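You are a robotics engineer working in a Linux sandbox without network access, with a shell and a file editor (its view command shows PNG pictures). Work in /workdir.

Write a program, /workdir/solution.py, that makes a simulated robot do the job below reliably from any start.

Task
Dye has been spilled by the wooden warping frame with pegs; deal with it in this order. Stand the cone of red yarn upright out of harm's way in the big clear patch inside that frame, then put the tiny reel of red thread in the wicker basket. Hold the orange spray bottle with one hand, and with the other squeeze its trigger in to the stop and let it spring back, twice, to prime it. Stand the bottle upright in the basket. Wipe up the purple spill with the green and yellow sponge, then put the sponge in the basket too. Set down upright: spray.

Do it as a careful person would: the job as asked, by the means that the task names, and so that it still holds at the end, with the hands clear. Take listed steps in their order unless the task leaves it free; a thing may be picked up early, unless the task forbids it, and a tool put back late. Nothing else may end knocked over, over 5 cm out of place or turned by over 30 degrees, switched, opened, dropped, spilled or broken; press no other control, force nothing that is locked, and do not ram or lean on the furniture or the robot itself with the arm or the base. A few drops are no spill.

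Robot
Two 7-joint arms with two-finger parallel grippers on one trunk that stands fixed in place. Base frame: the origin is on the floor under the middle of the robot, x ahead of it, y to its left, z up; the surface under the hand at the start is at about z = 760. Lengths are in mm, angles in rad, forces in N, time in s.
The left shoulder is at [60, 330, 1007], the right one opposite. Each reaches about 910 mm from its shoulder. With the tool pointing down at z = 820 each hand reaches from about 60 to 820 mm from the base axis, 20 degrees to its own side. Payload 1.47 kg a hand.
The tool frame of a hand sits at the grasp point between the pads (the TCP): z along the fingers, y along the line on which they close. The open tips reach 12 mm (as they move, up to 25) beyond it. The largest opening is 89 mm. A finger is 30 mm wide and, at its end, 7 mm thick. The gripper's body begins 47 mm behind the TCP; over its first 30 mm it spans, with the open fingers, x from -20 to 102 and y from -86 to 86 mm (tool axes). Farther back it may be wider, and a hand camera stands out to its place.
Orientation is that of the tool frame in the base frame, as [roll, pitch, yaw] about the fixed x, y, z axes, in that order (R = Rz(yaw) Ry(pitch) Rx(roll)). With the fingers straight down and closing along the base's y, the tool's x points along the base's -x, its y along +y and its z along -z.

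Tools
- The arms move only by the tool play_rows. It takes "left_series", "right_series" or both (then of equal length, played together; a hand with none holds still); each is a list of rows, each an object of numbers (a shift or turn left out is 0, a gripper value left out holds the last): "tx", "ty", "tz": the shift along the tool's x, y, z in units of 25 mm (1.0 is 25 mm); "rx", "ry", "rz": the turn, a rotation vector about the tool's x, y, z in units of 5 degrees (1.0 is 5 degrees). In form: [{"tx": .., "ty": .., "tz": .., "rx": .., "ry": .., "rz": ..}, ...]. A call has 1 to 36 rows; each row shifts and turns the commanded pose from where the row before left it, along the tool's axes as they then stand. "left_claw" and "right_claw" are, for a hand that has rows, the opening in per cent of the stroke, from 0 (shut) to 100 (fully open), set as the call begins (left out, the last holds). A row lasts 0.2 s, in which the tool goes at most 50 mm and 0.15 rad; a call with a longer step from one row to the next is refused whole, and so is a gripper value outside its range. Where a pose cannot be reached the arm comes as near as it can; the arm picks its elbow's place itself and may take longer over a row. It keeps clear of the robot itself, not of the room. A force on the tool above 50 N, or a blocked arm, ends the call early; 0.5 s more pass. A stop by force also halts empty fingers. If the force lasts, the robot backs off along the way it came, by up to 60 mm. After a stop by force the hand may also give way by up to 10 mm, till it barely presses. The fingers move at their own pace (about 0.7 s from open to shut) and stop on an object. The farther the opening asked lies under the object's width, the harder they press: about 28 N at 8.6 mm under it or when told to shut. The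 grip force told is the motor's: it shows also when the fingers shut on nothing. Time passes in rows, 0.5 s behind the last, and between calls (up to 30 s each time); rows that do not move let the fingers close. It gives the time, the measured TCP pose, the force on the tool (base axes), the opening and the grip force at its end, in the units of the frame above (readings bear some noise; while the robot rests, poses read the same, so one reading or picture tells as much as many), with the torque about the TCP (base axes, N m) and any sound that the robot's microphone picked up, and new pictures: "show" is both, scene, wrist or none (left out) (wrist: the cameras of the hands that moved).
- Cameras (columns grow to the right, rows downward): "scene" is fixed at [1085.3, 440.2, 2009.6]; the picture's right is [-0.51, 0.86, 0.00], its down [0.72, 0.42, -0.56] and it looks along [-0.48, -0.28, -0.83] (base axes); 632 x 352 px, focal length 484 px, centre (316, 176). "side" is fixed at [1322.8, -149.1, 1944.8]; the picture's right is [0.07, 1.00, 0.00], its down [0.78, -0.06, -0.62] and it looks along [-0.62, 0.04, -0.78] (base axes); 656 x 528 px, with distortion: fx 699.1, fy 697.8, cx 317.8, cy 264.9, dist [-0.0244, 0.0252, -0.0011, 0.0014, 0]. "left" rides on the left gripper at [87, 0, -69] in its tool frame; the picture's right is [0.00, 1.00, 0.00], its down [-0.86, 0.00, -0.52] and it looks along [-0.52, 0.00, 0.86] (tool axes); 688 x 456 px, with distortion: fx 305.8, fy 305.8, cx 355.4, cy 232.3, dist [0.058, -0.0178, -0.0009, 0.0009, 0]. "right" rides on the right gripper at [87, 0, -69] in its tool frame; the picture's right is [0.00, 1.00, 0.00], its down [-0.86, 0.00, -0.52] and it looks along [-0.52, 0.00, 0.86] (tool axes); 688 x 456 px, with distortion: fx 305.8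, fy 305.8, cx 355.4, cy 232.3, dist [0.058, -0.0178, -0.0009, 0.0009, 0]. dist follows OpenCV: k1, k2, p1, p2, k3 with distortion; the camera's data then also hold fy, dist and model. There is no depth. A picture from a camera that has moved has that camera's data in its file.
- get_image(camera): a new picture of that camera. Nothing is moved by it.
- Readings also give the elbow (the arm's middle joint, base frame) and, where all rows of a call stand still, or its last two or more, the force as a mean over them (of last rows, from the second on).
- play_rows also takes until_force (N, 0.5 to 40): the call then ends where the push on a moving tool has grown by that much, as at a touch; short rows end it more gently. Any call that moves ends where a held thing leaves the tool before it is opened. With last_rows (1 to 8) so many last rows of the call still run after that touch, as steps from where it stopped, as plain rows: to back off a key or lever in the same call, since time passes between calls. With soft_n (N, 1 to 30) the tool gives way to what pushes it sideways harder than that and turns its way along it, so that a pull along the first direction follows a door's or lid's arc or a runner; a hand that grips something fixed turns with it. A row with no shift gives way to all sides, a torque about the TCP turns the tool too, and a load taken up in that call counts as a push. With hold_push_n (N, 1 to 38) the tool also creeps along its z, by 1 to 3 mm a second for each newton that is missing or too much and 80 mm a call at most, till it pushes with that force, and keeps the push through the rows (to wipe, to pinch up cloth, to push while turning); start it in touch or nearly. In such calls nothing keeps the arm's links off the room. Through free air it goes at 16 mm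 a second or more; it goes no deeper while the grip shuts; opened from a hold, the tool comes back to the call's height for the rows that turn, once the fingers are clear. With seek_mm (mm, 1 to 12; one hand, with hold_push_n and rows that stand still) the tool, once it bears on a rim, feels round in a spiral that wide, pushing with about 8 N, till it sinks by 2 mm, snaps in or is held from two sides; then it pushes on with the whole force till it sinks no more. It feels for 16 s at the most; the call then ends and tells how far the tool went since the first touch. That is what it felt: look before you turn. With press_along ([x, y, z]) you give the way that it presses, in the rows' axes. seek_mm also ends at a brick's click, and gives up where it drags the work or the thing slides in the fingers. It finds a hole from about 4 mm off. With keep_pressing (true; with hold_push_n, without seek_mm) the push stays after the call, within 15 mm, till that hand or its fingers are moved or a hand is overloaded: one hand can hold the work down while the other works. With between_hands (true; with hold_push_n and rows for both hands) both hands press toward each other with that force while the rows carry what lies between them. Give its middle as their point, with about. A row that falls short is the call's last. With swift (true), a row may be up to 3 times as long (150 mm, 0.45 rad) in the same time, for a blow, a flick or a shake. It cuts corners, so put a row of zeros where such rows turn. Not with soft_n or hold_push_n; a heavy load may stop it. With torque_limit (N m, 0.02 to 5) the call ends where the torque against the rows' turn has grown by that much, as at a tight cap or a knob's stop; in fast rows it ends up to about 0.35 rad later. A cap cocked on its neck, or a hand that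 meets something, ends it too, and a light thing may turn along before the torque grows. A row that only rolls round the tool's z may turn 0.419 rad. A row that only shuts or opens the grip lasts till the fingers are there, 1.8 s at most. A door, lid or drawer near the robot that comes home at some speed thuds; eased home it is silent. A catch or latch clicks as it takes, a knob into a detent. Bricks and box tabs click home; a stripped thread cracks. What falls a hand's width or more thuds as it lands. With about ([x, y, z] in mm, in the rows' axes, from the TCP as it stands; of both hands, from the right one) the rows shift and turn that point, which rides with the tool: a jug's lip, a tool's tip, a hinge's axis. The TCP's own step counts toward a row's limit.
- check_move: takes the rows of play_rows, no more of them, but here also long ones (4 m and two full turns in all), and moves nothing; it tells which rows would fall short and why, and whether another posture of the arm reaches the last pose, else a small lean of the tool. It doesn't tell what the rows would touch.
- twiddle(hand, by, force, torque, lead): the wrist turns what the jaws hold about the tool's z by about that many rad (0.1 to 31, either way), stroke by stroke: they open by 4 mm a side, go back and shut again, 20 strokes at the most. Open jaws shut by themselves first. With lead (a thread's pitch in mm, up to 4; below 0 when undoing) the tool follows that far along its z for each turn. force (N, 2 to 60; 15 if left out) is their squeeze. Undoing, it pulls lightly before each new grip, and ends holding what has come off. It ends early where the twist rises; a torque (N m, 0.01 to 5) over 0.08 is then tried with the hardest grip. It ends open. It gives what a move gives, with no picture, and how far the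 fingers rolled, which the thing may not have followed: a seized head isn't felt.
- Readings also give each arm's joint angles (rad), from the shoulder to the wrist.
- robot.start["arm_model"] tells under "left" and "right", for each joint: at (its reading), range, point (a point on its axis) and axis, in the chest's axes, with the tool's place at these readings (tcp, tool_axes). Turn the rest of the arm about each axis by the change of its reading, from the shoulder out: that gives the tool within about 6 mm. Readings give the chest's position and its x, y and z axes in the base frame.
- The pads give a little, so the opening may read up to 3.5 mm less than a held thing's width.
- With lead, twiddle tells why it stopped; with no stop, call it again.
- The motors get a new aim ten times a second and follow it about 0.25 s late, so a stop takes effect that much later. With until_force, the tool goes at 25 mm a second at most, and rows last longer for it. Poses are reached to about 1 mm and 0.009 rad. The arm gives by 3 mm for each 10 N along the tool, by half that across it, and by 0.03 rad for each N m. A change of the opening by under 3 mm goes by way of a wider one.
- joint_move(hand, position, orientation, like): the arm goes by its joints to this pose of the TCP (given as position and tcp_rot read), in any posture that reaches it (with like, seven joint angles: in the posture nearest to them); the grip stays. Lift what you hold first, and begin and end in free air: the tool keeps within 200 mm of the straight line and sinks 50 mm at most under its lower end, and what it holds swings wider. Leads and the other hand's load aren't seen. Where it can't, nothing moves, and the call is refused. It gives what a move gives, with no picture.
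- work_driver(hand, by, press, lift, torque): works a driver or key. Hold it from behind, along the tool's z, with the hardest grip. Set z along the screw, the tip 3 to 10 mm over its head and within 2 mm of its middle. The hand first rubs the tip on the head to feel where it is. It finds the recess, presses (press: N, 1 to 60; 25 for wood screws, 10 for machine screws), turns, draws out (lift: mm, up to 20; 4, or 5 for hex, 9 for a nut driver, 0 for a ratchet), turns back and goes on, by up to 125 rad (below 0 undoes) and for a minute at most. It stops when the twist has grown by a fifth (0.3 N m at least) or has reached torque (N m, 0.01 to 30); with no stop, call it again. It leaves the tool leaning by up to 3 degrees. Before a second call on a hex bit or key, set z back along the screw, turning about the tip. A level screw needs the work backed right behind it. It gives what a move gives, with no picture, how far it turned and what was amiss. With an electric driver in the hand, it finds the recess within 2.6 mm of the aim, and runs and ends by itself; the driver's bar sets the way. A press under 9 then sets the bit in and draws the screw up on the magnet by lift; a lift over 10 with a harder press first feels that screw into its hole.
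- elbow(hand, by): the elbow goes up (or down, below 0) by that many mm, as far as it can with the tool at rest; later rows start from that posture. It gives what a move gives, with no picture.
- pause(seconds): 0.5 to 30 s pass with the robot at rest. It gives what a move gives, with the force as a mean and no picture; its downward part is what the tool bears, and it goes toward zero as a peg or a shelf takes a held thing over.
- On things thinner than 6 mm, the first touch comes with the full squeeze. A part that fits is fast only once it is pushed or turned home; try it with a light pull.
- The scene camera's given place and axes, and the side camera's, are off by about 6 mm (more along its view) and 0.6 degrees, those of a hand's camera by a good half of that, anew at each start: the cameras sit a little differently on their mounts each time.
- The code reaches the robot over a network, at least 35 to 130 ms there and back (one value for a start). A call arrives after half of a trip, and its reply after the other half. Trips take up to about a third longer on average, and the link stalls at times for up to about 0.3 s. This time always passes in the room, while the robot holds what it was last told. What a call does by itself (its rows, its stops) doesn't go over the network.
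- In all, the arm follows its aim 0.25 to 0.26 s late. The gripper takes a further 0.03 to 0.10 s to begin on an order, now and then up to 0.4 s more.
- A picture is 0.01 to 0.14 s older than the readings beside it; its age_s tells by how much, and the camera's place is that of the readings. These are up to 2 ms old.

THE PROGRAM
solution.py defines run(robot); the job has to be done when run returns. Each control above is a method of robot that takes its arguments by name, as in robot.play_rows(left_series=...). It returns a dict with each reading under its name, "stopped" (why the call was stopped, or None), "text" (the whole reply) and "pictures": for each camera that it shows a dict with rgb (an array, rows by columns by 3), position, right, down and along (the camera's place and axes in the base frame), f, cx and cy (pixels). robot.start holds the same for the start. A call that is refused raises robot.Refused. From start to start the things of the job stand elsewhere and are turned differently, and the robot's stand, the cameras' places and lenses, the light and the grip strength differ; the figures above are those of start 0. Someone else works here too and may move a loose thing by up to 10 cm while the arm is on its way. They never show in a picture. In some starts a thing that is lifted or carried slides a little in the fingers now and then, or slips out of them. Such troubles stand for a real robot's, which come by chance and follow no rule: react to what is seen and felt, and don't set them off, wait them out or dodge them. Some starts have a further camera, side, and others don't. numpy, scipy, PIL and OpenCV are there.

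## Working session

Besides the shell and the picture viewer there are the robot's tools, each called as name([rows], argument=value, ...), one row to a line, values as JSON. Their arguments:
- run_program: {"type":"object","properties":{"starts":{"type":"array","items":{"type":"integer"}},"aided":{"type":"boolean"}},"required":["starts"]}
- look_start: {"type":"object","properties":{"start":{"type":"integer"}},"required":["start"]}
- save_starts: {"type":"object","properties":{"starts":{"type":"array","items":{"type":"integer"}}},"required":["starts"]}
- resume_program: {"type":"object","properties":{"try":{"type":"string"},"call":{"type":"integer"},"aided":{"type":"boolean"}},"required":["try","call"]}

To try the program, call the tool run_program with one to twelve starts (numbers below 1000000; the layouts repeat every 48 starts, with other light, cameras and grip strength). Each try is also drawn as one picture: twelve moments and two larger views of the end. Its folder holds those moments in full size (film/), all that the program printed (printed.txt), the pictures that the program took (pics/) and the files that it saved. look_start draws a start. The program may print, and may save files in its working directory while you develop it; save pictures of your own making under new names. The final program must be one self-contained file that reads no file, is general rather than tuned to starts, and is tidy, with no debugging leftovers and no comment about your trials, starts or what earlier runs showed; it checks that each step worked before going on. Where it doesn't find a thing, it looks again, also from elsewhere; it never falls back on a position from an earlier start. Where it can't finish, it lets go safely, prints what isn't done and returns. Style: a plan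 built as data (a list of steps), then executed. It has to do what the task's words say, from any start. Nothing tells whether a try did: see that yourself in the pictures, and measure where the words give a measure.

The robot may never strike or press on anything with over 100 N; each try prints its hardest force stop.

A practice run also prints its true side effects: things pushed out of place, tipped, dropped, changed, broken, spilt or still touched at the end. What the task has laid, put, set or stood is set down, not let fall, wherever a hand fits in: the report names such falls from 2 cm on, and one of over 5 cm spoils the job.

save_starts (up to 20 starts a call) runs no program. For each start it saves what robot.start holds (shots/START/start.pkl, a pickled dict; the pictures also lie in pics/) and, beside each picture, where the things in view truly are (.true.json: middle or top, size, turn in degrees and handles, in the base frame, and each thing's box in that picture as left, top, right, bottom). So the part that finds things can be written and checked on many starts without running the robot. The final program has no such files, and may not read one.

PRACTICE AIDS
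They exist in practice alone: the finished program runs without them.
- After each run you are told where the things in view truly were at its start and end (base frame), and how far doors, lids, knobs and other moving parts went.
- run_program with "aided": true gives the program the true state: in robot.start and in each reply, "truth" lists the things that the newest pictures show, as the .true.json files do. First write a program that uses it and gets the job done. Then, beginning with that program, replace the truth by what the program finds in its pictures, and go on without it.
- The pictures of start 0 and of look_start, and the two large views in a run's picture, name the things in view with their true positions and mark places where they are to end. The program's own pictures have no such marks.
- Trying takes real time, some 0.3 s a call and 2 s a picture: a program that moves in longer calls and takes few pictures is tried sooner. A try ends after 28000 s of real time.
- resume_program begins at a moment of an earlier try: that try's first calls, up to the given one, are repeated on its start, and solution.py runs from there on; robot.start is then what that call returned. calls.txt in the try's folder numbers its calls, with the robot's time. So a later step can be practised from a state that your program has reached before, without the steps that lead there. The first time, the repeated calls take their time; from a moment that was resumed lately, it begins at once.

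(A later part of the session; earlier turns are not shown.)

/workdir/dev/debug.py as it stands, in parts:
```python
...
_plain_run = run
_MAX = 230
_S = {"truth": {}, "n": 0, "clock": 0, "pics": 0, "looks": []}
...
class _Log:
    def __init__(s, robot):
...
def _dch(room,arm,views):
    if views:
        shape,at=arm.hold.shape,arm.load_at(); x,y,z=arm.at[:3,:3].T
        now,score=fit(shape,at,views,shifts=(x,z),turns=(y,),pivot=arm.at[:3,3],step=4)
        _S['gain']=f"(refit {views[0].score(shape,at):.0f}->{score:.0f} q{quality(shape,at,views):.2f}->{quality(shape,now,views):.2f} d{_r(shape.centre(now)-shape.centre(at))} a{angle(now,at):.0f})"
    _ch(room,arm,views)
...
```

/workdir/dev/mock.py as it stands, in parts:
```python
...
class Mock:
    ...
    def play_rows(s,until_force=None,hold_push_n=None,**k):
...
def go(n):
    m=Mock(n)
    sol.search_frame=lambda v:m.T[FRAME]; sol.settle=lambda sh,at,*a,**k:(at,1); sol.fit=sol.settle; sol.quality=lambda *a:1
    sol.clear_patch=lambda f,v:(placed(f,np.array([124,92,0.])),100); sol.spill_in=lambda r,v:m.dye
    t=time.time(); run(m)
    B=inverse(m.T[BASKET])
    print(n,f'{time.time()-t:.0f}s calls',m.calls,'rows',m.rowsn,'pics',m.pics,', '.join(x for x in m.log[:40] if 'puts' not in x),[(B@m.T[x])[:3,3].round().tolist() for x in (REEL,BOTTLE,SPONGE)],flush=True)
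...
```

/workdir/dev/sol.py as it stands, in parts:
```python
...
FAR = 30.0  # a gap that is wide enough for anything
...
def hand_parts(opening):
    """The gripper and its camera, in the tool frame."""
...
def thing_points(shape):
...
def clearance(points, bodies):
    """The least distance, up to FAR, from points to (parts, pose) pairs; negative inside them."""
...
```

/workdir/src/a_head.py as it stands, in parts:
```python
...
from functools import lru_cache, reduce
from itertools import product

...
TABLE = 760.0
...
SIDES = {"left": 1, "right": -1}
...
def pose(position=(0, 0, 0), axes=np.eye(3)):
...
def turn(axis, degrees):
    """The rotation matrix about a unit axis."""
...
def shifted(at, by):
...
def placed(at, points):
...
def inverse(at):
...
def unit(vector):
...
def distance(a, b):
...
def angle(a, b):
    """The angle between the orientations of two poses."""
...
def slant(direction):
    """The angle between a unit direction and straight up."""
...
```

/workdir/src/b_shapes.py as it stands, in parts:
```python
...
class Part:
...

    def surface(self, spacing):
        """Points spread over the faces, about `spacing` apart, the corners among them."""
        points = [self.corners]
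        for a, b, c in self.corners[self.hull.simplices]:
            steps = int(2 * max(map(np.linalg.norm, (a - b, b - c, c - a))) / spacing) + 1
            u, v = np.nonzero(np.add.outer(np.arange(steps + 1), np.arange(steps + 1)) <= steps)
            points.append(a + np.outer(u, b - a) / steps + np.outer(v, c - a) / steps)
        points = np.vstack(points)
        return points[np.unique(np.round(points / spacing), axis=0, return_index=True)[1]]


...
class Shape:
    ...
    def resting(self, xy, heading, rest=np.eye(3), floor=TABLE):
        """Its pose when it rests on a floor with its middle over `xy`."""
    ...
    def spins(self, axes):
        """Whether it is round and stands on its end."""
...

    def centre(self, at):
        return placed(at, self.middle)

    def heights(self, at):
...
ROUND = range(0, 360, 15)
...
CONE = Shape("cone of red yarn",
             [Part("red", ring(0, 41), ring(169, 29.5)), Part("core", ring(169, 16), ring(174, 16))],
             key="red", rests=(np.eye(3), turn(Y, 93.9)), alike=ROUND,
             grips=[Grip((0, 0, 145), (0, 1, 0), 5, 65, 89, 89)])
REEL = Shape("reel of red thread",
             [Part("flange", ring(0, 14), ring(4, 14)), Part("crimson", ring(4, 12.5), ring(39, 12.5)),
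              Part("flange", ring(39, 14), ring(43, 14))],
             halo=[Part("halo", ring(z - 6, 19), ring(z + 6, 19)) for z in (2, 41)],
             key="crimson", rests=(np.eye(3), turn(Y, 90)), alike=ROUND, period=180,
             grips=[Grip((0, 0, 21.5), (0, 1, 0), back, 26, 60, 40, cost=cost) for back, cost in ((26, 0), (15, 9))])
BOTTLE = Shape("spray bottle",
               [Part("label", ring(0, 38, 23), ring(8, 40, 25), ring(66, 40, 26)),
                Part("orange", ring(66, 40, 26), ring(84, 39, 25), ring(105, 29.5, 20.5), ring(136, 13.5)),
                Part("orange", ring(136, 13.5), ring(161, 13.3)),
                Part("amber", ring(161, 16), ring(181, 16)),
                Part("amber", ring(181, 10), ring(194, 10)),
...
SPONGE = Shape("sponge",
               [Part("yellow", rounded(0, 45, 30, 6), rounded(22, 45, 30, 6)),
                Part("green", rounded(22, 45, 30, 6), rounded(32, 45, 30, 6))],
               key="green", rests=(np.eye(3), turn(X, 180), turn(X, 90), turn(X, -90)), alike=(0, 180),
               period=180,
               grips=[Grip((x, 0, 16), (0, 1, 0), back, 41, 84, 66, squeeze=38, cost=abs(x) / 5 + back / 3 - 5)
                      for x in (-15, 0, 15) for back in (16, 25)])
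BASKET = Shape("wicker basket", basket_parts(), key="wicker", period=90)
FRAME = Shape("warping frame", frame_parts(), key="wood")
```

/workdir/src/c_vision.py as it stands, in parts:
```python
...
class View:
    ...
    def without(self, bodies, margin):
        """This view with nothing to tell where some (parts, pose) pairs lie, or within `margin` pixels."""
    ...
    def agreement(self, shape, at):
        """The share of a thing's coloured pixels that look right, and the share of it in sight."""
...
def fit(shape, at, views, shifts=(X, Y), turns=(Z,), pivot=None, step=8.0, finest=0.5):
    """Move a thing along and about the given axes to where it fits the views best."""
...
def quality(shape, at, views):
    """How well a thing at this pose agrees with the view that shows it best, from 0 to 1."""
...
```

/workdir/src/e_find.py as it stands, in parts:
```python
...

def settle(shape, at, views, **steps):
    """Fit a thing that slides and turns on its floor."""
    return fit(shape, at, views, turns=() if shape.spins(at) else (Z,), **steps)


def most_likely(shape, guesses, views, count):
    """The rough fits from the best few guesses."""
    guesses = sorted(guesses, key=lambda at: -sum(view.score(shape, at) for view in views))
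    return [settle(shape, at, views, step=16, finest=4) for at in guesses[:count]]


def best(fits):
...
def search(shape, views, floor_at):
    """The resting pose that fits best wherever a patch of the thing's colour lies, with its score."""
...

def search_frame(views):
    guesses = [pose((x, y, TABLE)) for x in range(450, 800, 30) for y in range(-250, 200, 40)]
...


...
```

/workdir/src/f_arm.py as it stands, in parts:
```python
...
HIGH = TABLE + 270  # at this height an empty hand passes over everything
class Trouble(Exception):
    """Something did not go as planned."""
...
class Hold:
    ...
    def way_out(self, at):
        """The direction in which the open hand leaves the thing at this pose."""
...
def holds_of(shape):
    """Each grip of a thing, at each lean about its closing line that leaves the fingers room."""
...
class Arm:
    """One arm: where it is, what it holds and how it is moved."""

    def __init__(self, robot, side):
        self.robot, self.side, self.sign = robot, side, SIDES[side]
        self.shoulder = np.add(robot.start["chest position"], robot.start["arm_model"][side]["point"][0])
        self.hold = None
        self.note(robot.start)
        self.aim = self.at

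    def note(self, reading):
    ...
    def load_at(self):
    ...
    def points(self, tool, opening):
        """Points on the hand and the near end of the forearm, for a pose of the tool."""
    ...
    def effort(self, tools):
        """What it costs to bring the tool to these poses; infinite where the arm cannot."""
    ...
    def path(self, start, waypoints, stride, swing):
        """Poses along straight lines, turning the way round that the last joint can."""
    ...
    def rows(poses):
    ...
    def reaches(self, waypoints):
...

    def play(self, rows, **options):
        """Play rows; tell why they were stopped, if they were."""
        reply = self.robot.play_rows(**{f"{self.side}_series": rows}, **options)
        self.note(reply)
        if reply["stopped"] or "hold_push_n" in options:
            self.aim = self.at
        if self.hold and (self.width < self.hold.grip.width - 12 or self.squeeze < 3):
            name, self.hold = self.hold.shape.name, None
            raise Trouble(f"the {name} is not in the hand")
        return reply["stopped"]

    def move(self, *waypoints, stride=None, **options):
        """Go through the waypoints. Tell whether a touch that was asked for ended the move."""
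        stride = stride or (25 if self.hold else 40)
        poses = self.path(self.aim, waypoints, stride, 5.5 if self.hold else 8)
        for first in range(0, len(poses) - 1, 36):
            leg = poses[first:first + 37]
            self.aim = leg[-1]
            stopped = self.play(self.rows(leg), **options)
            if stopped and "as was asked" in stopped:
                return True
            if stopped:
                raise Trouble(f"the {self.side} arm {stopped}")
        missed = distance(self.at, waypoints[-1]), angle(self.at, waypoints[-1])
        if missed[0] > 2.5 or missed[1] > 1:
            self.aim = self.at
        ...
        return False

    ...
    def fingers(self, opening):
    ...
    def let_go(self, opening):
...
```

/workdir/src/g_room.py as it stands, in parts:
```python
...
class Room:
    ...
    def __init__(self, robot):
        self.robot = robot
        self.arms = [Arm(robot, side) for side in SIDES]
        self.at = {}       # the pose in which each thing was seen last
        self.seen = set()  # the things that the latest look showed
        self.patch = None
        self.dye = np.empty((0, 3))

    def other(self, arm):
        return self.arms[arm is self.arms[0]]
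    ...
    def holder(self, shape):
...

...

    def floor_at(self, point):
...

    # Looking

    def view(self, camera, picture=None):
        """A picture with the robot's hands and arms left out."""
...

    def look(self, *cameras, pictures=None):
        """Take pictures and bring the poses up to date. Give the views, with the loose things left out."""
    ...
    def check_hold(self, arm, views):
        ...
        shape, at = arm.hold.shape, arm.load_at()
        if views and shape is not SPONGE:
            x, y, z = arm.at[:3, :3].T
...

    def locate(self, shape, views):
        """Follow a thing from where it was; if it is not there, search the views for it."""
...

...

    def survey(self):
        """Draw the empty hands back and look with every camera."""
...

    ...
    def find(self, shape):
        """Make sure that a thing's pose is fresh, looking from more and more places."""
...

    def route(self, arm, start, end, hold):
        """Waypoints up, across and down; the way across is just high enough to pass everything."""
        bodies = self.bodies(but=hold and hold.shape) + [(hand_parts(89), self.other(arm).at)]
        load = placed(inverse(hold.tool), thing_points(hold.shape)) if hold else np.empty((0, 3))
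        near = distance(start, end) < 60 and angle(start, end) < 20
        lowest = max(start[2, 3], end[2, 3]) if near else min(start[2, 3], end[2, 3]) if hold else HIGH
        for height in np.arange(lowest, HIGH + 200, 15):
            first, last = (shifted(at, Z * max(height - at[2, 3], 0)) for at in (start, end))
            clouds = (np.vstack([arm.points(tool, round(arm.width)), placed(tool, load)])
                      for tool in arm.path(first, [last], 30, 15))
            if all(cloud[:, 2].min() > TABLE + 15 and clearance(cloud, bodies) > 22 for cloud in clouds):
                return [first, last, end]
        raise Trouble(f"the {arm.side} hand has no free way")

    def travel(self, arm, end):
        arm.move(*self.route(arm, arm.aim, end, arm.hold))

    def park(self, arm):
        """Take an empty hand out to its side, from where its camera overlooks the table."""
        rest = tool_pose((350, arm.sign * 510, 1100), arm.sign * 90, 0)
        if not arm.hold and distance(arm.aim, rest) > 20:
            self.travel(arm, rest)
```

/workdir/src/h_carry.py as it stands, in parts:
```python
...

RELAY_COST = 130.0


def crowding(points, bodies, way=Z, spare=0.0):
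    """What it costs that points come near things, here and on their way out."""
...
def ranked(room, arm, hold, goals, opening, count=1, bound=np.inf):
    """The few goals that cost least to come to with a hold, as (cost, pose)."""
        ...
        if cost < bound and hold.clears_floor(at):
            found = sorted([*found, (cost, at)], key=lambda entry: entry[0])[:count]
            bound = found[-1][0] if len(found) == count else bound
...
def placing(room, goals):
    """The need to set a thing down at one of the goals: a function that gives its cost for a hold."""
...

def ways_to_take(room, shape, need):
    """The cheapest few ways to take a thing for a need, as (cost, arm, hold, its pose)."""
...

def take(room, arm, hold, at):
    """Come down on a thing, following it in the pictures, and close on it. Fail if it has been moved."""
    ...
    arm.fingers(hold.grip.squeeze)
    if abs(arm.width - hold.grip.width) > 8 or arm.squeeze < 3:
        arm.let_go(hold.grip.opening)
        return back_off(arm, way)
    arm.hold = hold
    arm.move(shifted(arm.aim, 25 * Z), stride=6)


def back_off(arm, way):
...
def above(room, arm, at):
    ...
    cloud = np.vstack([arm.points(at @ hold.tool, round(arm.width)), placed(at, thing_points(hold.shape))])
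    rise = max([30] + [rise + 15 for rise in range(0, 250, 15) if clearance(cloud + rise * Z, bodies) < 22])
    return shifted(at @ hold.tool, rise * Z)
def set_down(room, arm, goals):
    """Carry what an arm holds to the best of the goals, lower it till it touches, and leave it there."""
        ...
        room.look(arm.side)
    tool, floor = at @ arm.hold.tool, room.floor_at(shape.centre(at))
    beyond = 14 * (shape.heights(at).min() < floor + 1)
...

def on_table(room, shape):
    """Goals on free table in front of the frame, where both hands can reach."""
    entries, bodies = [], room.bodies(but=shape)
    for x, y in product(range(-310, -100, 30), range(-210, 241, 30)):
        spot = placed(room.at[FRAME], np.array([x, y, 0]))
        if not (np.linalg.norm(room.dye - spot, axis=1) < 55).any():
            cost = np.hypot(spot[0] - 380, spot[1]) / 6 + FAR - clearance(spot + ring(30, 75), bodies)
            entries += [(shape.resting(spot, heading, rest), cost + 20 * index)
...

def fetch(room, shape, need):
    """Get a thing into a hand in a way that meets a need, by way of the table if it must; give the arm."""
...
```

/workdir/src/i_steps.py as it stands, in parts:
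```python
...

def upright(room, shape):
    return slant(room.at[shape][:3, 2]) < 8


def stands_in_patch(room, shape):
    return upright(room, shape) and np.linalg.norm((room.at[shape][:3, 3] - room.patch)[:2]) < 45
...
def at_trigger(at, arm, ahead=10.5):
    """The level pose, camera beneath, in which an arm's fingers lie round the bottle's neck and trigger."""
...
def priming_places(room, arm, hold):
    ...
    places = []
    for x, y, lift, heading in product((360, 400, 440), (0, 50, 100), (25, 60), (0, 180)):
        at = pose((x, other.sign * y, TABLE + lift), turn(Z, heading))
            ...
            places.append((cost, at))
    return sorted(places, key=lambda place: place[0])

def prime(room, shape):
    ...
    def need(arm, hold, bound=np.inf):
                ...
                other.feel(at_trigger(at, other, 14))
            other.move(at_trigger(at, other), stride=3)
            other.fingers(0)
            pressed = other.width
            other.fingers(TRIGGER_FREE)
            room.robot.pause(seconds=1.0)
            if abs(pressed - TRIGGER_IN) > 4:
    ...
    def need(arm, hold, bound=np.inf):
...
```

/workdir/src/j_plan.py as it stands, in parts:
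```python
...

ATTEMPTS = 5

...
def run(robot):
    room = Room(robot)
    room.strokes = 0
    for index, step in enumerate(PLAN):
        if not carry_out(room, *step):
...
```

```bash
cd /workdir; python3 - <<'E'
def sub(p,old,new,cnt=1):
    s=open(p).read(); assert s.count(old)>=1,(p,old); open(p,'w').write(s.replace(old,new) if cnt==0 else s.replace(old,new,cnt))
def between(p,a,b,new):
    s=open(p).read(); i=s.index(a); j=s.index(b,i) if b else len(s); open(p,'w').write(s[:i]+new+s[j:])

# shapes
sub('src/b_shapes.py','''    def surface(self, spacing):''','''    def may_hide(self, points, eye):
        """Whether no face has both the eye and all the points before it."""
        before = self.planes[:, :3] @ np.vstack([eye, points]).T + self.planes[:, 3:]
        return not ((before[:, 0] > 0) & (before[:, 1:].min(1) > -6)).any()

    def surface(self, spacing):''')
sub('src/b_shapes.py','''    def centre(self, at):''','''    def leans(self, at):
        """Whether it lies in none of the ways in which it can on a floor."""
        if len(self.alike) == len(ROUND):
            return min(abs(slant(at[:3, 2]) - slant(rest[:, 2])) for rest in self.rests) > 1
        return max(at[2, :3] @ rest[2] for rest in self.rests) < np.cos(np.radians(1))

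    def centre(self, at):''')
sub('src/b_shapes.py','squeeze=38','squeeze=36')
sub('src/b_shapes.py','back, 41, 84, 66','back, 39, 84, 66')

# finding
between('src/e_find.py','def settle','def most_likely','''def settle(shape, at, views, **steps):
    """Fit a thing that slides and turns on its floor."""
    return fit(shape, at, views, turns=() if shape.spins(at) else (Z,), **steps)


def loosen(shape, at, views, **steps):
    """Fit a thing that may lie anyhow."""
    return fit(shape, at, views, shifts=np.eye(3), turns=at[:3, :2 if len(shape.alike) > 2 else 3].T, **steps)


''')
sub('src/e_find.py','def search_frame','''def search_leaning(shape, near, views):
    """The pose that fits best for a thing that leans on something, about where a resting pose is."""
    guesses = []
    for heading, tilt, spin, rise in product(range(0, 360, 45), (25, 55, 80), range(0, shape.period, 60), (0, 40)):
        if spin == 0 or len(shape.alike) <= 2:
            at = shape.resting(shape.centre(near), heading, turn(Y, tilt) @ turn(Z, spin), TABLE + rise)
            ray = min(views, key=lambda view: np.linalg.norm(view.origin - at[:3, 3])).origin - shape.centre(near)
            guesses.append(shifted(at, ray * (1, 1, 0) * (shape.centre(at) - shape.centre(near))[2] / ray[2]))
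    guesses = sorted(guesses, key=lambda at: -sum(view.score(shape, at) for view in views))
    rough = best(loosen(shape, at, views, step=16, finest=4) for at in [near, *guesses[:6]])[0]
    return loosen(shape, rough, views, step=4)


def search_frame''')

# arm
sub('src/f_arm.py','''    def __init__(self, robot, side):
        self.robot, self.side, self.sign = robot, side, SIDES[side]
''','''    def __init__(self, room, side):
        robot = room.robot
        self.room, self.robot, self.side, self.sign = room, robot, side, SIDES[side]
''')
between('src/f_arm.py','    def play(self, rows','    def move(','''    def play(self, rows, **options):
        """Play rows; tell why they were stopped, if they were."""
        reply = self.robot.play_rows(**{f"{self.side}_series": rows}, **options)
        for arm in self.room.arms:
            arm.note(reply)
        if reply["stopped"] or "hold_push_n" in options:
            self.aim = self.at
        return reply["stopped"]

    def grips(self, grip):
        return self.squeeze > 2.5 and abs(self.width - grip.width) < 12

    def check_grip(self):
        """Fail if the grip on the load has gone slack; shut the fingers again to see whether it is still there."""
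        if not self.hold or self.grips(self.hold.grip):
            return
        shape, grip = self.hold.shape, self.hold.grip
        self.fingers(grip.squeeze)
        if self.grips(grip):
            raise Trouble(f"the {shape.name} slid in the fingers")
        self.room.lose(shape, self.load_at())
        self.hold = None
        raise Trouble(f"the {shape.name} slipped out of the fingers")

''')
sub('src/f_arm.py','''            stopped = self.play(self.rows(leg), **options)
''','''            stopped = self.play(self.rows(leg), **options)
            self.check_grip()
''')

# room
sub('src/g_room.py','self.arms = [Arm(robot, side) for side in SIDES]','self.arms = [Arm(self, side) for side in SIDES]')
sub('src/g_room.py','        self.dye = np.empty((0, 3))\n','        self.dye = np.empty((0, 3))\n        self.strokes = 0   # how often the trigger has been squeezed\n')
sub('src/j_plan.py','    room.strokes = 0\n','')
sub('src/g_room.py','''    # Looking
''','''    def lose(self, shape, at):
        """Note that a thing has fallen from this pose."""
        self.at[shape] = shifted(at, Z * (self.floor_at(shape.centre(at)) - shape.heights(at).min()))
        self.seen = set()

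    # Looking
''')
sub('src/g_room.py','if views and shape is not SPONGE:','if views:')
between('src/g_room.py','    def locate(','    def survey(','''    def unhidden(self, shape, at, views):
        """The views without the pieces of other things that may hide a thing at this pose."""
        corners = placed(at, shape.corners)
        return [view.without([([part for part in parts
                                if part.may_hide(placed(inverse(there), corners), placed(inverse(there), view.origin))],
                               there) for parts, there in self.bodies(but=shape)], 2) for view in views]

    def locate(self, shape, views):
        """Follow a thing from where it was; if it is not there, search the views for it."""
        fits, known = [], self.at.get(shape)
        good, fair = (0.5, 0.35) if shape is REEL else (0.75, 0.55)
        if known is not None:
            clear = self.unhidden(shape, known, views)
            showing = [view for view in clear if view.agreement(shape, known)[1] > 0.3]
            if not showing and len(views) == 1:
                return
            at = (loosen if shape.leans(known) else settle)(shape, known, clear, step=4)[0]
            moved = np.linalg.norm(shape.centre(at) - shape.centre(known))
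            nearest = min(np.linalg.norm(view.origin - known[:3, 3]) for view in showing or views)
            if moved < np.clip(nearest / 30, 10, 25) and quality(shape, at, clear) > good and not shape.leans(at):
                self.at[shape] = at if nearest < 480 else known
                self.seen.add(shape)
                return
            fits.append(at)
        others = [(other.parts, self.at[other]) for other in self.seen - {shape, BASKET}]
        rest = [view.without(others, 2) for view in views]
        found = search(shape, rest, (lambda point: TABLE) if shape is BASKET else self.floor_at)[0]
        fits += [] if found is None else [settle(shape, found, self.unhidden(shape, found, rest), step=2)[0]]
        at = max(fits, key=lambda at: self.merit(shape, at, rest), default=None)
        if at is None:
            return
        if shape in self.fallen:
            near = [view for view in self.unhidden(shape, at, rest) if view.near]
            leaning = [search_leaning(shape, at, near)[0]] if near else []
            at = max([at, *leaning], key=lambda at: self.merit(shape, at, rest))
        if self.merit(shape, at, rest) > 0 and quality(shape, at, self.unhidden(shape, at, rest)) > fair:
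            self.at[shape] = at
            self.seen.add(shape)

    def merit(self, shape, at, views):
        """A pose's score; one that leans counts for less, and only if there is something to lean on."""
        score = sum(view.score(shape, at) for view in self.unhidden(shape, at, views))
        if not shape.leans(at):
            return score
        propped = clearance(placed(at, thing_points(shape)), self.bodies(but=shape)) < 12
        return 0.87 * score * (propped and shape.heights(at).min() > TABLE - 12)

''')
sub('src/g_room.py','''        self.patch = None
''','''        self.fallen = set()  # the things that have fallen since they were held last, and may lean on others
        self.patch = None
''')
sub('src/g_room.py','''        self.seen = set()

    # Looking''','''        self.fallen.add(shape)
        self.seen = set()

    # Looking''')
between('src/g_room.py','    def route(','    def travel(','''    def route(self, arm, start, end, hold):
        """Waypoints up, across and down, just high enough to pass everything. A load stays low while it can."""
        bodies = self.bodies(but=hold and hold.shape) + [(hand_parts(89), self.other(arm).at)]
        load = placed(inverse(hold.tool), thing_points(hold.shape)) if hold else np.empty((0, 3))

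        def free(tool):
            cloud = np.vstack([arm.points(tool, round(arm.width)), placed(tool, load)])
            return cloud[:, 2].min() > TABLE + 8 and clearance(cloud, bodies) > 22

        if hold:
            level = shifted(end, Z * (start - end)[2, 3])
            start = [start, *takewhile(free, arm.path(start, [level], 30, 15))][-1]
        near = distance(start, end) < 60 and angle(start, end) < 20
        lowest = max(start[2, 3], end[2, 3]) if near else start[2, 3] if hold else HIGH
        for height in np.arange(lowest, HIGH + 200, 15):
            first, last = (shifted(at, Z * max(height - at[2, 3], 0)) for at in (start, end))
            if hold:
                first = shifted(first, Z * (last - first)[2, 3])
            if all(map(free, arm.path(first, [last], 30, 15))):
                return [start, first, last, end]
        raise Trouble(f"the {arm.side} hand has no free way")

''')
sub('src/a_head.py','from itertools import product','from itertools import product, takewhile')

# carrying
between('src/h_carry.py','def ways_to_take','def take(','''def picks(room, shape):
    """The ways to come to a thing, as (cost, arm, hold, its pose), the cheapest first."""
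    here = room.at[shape] @ shape.alike, np.zeros(len(shape.alike))
    return cheapest((cost + hold.grip.cost, arm, hold, at) for arm in room.arms for hold in holds_of(shape)
                    for cost, at in ranked(room, arm, hold, here, hold.grip.opening))


def ways_to_take(room, shape, need):
    """The cheapest few ways to take a thing for a need, as (cost, arm, hold, its pose)."""
    ways = []
    for cost, arm, hold, at in picks(room, shape):
        bound = min([way[0] + 10 for way in ways], default=np.inf)
        if cost < bound and not hold.grip.sideways and (later := need(arm, hold, bound - cost)) < np.inf:
            ways.append((cost + later, arm, hold, at))
    return cheapest(ways)[:6]


def can_take(room, arm, hold, at, *then):
    """Ask the robot whether the arm reaches a thing, and some poses after it."""
    room.park(room.other(arm))
    tool = at @ hold.tool
    return arm.reaches([*room.route(arm, arm.aim, shifted(tool, 70 * hold.way_out(at)), None), tool, *then])


''')
sub('src/h_carry.py','def crowding(','''def cheapest(options):
    return sorted(options, key=lambda option: option[0])


def crowding(''')
sub('src/h_carry.py','found = sorted([*found, (cost, at)], key=lambda entry: entry[0])[:count]','found = cheapest([*found, (cost, at)])[:count]')
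sub('src/h_carry.py','RELAY_COST = 130.0','RELAY_COST = 130.0\nLIFT = 15.0  # how high things are carried over bare table')
sub('src/h_carry.py','''    if abs(arm.width - hold.grip.width) > 8 or arm.squeeze < 3:''','''    if not arm.grips(hold.grip):''')
sub('src/h_carry.py','''    arm.hold = hold
    arm.move(shifted(arm.aim, 25 * Z), stride=6)
''','''    arm.hold = hold
    room.fallen.discard(shape)
''')
sub('src/h_carry.py','rise = max([30] +','rise = max([LIFT] +')
between('src/h_carry.py','    tool, floor = at @','def on_table','''    lower(room, arm, at)


def lower(room, arm, at):
    """Lower what an arm holds toward a pose till it touches, and leave it there."""
    hold, shape, over = arm.hold, arm.hold.shape, arm.aim
    tool = at @ hold.tool
    beyond = 14 * (shape.heights(at).min() < room.floor_at(shape.centre(at)) + 1)
    if over[2, 3] < tool[2, 3] + 25 or not arm.move(shifted(tool, LIFT * Z), stride=5, until_force=4.0):
        arm.move(shifted(tool, -beyond * Z), stride=2, until_force=3.0)
    if arm.at[2, 3] > tool[2, 3] + 18:
        arm.move(over, stride=10)
        raise Trouble(f"the {shape.name} met something on its way down")
    room.at[shape] = shifted(at, Z * (room.floor_at(shape.centre(at)) - shape.heights(at).min()))
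    arm.let_go(hold.grip.loose)
    back_off(arm, hold.way_out(at))
    room.look(arm.side)


''')
sub('src/h_carry.py','range(-310, -100, 30)','range(-290, -100, 30)')
sub('src/h_carry.py','cost = np.hypot(spot[0] - 380, spot[1]) / 6','cost = np.hypot(x + 220, spot[1]) / 6')
between('src/h_carry.py','def fetch',None,'''def raising(room, arm, hold, at):
    """The cheapest way to stand a lying thing up with its foot on the table, as (cost, its poses)."""
    shape, bodies = hold.shape, room.bodies(but=hold.shape)
    hinge, shares = unit(np.cross(at[:3, 2], Z)), np.linspace(0, 1, 13)
    options = []
    for yaw, x, y in product(range(-120, 121, 30), (0, -50, 50), (0, -50, 50)):
        poses = [pose(at[:3, 3] + share * np.array([x, y, 0]),
                      turn(Z, share * yaw) @ turn(hinge, share * slant(at[:3, 2])) @ at[:3, :3]) for share in shares]
        poses = np.array([shifted(at, Z * (TABLE + 2 - shape.heights(at).min())) for at in poses])
        cost = arm.effort(poses @ hold.tool).max() + abs(yaw) / 10 + np.hypot(x, y) / 5
        options.append((cost + np.inf * (not room.on_table(poses[-1, :3, 3])) if cost < np.inf else cost, poses))
    found = (np.inf, None)
    for cost, poses in cheapest(options):
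        if cost >= found[0]:
            break
        hand = [arm.points(at @ hold.tool, hold.grip.loose) for at in poses[1:]]
        gap = min(clearance(np.vstack(hand + [hand[-1] + 60 * hold.way_out(poses[-1])]), bodies),
                  *[clearance(placed(at, thing_points(shape)), bodies) + 100 * (1 - share) ** 4
                    for at, share in zip(poses, shares)])
        if gap > 3:
            found = min(found, (cost + (FAR - gap) ** 2 / 8, poses), key=lambda option: option[0])
    return found


def stand_up(room, shape):
    """Try the best way to stand up a thing that lies on the table; tell whether there was one."""
    if upright(room, shape) or shape.leans(room.at[shape]) or shape not in (CONE, BOTTLE):
        return False
    ways = [(cost + later, arm, hold, at, poses) for cost, arm, hold, at in picks(room, shape)[:16]
            for later, poses in [raising(room, arm, hold, at)] if later < np.inf]
    for _, arm, hold, at, poses in cheapest(ways):
        if can_take(room, arm, hold, at, *poses[::3] @ hold.tool):
            take(room, arm, hold, at)
            if arm.hold:
                poses = shifted(np.eye(4), (arm.load_at() - at)[:3, 3] * (1, 1, 0)) @ poses
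                arm.move(*poses[1:] @ hold.tool, stride=10)
                lower(room, arm, shifted(poses[-1], -2 * Z))
            return True
    return False


def take_for(room, shape, need):
    """Try the best way to take a thing for a need; tell whether there was one."""
    for _, arm, hold, at in ways_to_take(room, shape, need):
        if can_take(room, arm, hold, at):
            take(room, arm, hold, at)
            if arm.hold:
                arm.move(shifted(arm.aim, (LIFT + 2) * Z), stride=6)
            return True
    return False


def fetch(room, shape, need):
    """Get a thing into a hand in a way that meets a need, by way of the table if it must; give the arm."""
    for _ in range(6):
        arm = room.holder(shape)
        if arm and need(arm, arm.hold) < np.inf:
            return arm
        if arm:
            set_down(room, arm, on_table)
        room.find(shape)
        if not (stand_up(room, shape) or take_for(room, shape, need)
                or take_for(room, shape, placing(room, on_table(room, shape)))):
            raise Trouble(f"there is no way to take the {shape.name}")
    raise Trouble(f"the {shape.name} could not be taken")


''')
sub('src/h_carry.py','''        options.append((cost + np.inf * (not room.on_table(poses[-1, :3, 3])) if cost < np.inf else cost, poses))
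''','''        options.append((cost + max(room.at[FRAME][0, 3] - 280 - poses[-1, 0, 3], 0), poses))
''')
between('src/i_steps.py','def upright','def stands_in_patch','')
sub('src/h_carry.py','def raising','''def upright(room, shape):
    return slant(room.at[shape][:3, 2]) < 8


def raising''')
sub('src/i_steps.py','(0, 50, 100), (25, 60), (0, 180))','(0, 50, 100), (LIFT, 60), (0, 180))')
sub('src/i_steps.py','    return sorted(places, key=lambda place: place[0])','    return cheapest(places)')
sub('src/i_steps.py','''            pressed = other.width
''','''            pressed = other.width
            arm.check_grip()
''')
sub('src/i_steps.py','''            other.move(at_trigger(at, other), stride=3)
''','''            other.move(at_trigger(at, other), stride=3)
            arm.check_grip()
''')
sub('src/j_plan.py','ATTEMPTS = 5','ATTEMPTS = 7')
E
sed -i 's/_MAX = 230/_MAX = 330/' dev/debug.py; dev/build.sh debug; cd dev; sed -i 's/^    sol.search_frame=/    sol.search_frame=/' mock.py; python3 mock.py 5 8 | cut -c1-400
```

```text
prime the spray bottle: there is no way to take the spray bottle
prime the spray bottle: there is no way to take the spray bottle
prime the spray bottle: there is no way to take the spray bottle
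prime the spray bottle: there is no way to take the spray bottle
prime the spray bottle: there is no way to take the spray bottle
prime the spray bottle: there is no way to take the spray bottle
prime the spray bottle: there is no way to take the spray bottle
Not done: prime the spray bottle; stand the spray bottle in the basket; wipe up the spill; put the sponge in the basket
5 8s calls 60 rows 368 pics 34 l takes cone(20,0,5), l takes reel(20,0,26) [[-40.0, 40.0, 8.0], [-95.0, 417.0, 32.0], [-5.0, 258.0, -0.0]]
The job is done.
6 11s calls 116 rows 943 pics 35 r takes cone(30,0,5), l takes reel(30,0,26), r takes spra(10,0,7), l takes spra(20,0,7), r takes spon(0,0,25) [[-40.0, -40.0, 8.0], [36.0, -36.0, 8.0], [-21.0, 21.0, 15.0]]
The job is done.
7 12s calls 132 rows 1050 pics 40 l takes cone(40,0,5), r takes reel(30,0,26), r takes spra(10,0,7), l takes spra(20,0,7), r takes spon(0,0,16), l takes spon(0,0,25) [[-40.0, 40.0, 8.0], [-36.0, -36.0, 8.0], [21.0, 21.0, 15.0]]
```

```bash
cd /workdir; ls; ls src dev runs; wc -l src/*; cat dev/build.sh
```

```text
dev
pics
runs
shots
solution.py
src
start0
dev:
build.sh
colours.py
common.py
crop.png
crop.py
d1.py
d2.py
debug.py
e1.py
e2.py
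e3.py
e4.py
e5.py
e6.py
lib0.py
list.py
log.sh
m0.txt
m1.txt
m_scene.png
m_side.png
mock.py
mont.py
ov.py
pic.py
r.png
r2.png
rect.py
s1.png
s2.png
sheet.py
sol.py
t1.py
t2.py
t3.py
t4.py
t5.py
t6.py
t7.py

runs:
004_start0
005_start0
006_start0
007_start0
008_start0
008_start5
009_start0
010_start0
011_start0
012_start1
012_start2
012_start3
012_start4
012_start6
012_start7

src:
a_head.py
b_shapes.py
c_vision.py
d_body.py
e_find.py
f_arm.py
g_room.py
h_carry.py
i_steps.py
j_plan.py
   76 src/a_head.py
  164 src/b_shapes.py
  192 src/c_vision.py
   69 src/d_body.py
  102 src/e_find.py
  193 src/f_arm.py
  189 src/g_room.py
  233 src/h_carry.py
  217 src/i_steps.py
   46 src/j_plan.py
 1481 total
#!/bin/bash
cd /workdir/src; cat [a-y]_*.py > /workdir/dev/sol.py
if [ "$1" = debug ]; then cat /workdir/dev/sol.py /workdir/dev/debug.py > /workdir/solution.py; fi
if [ "$1" = final ]; then cp /workdir/dev/sol.py /workdir/solution.py; fi
```

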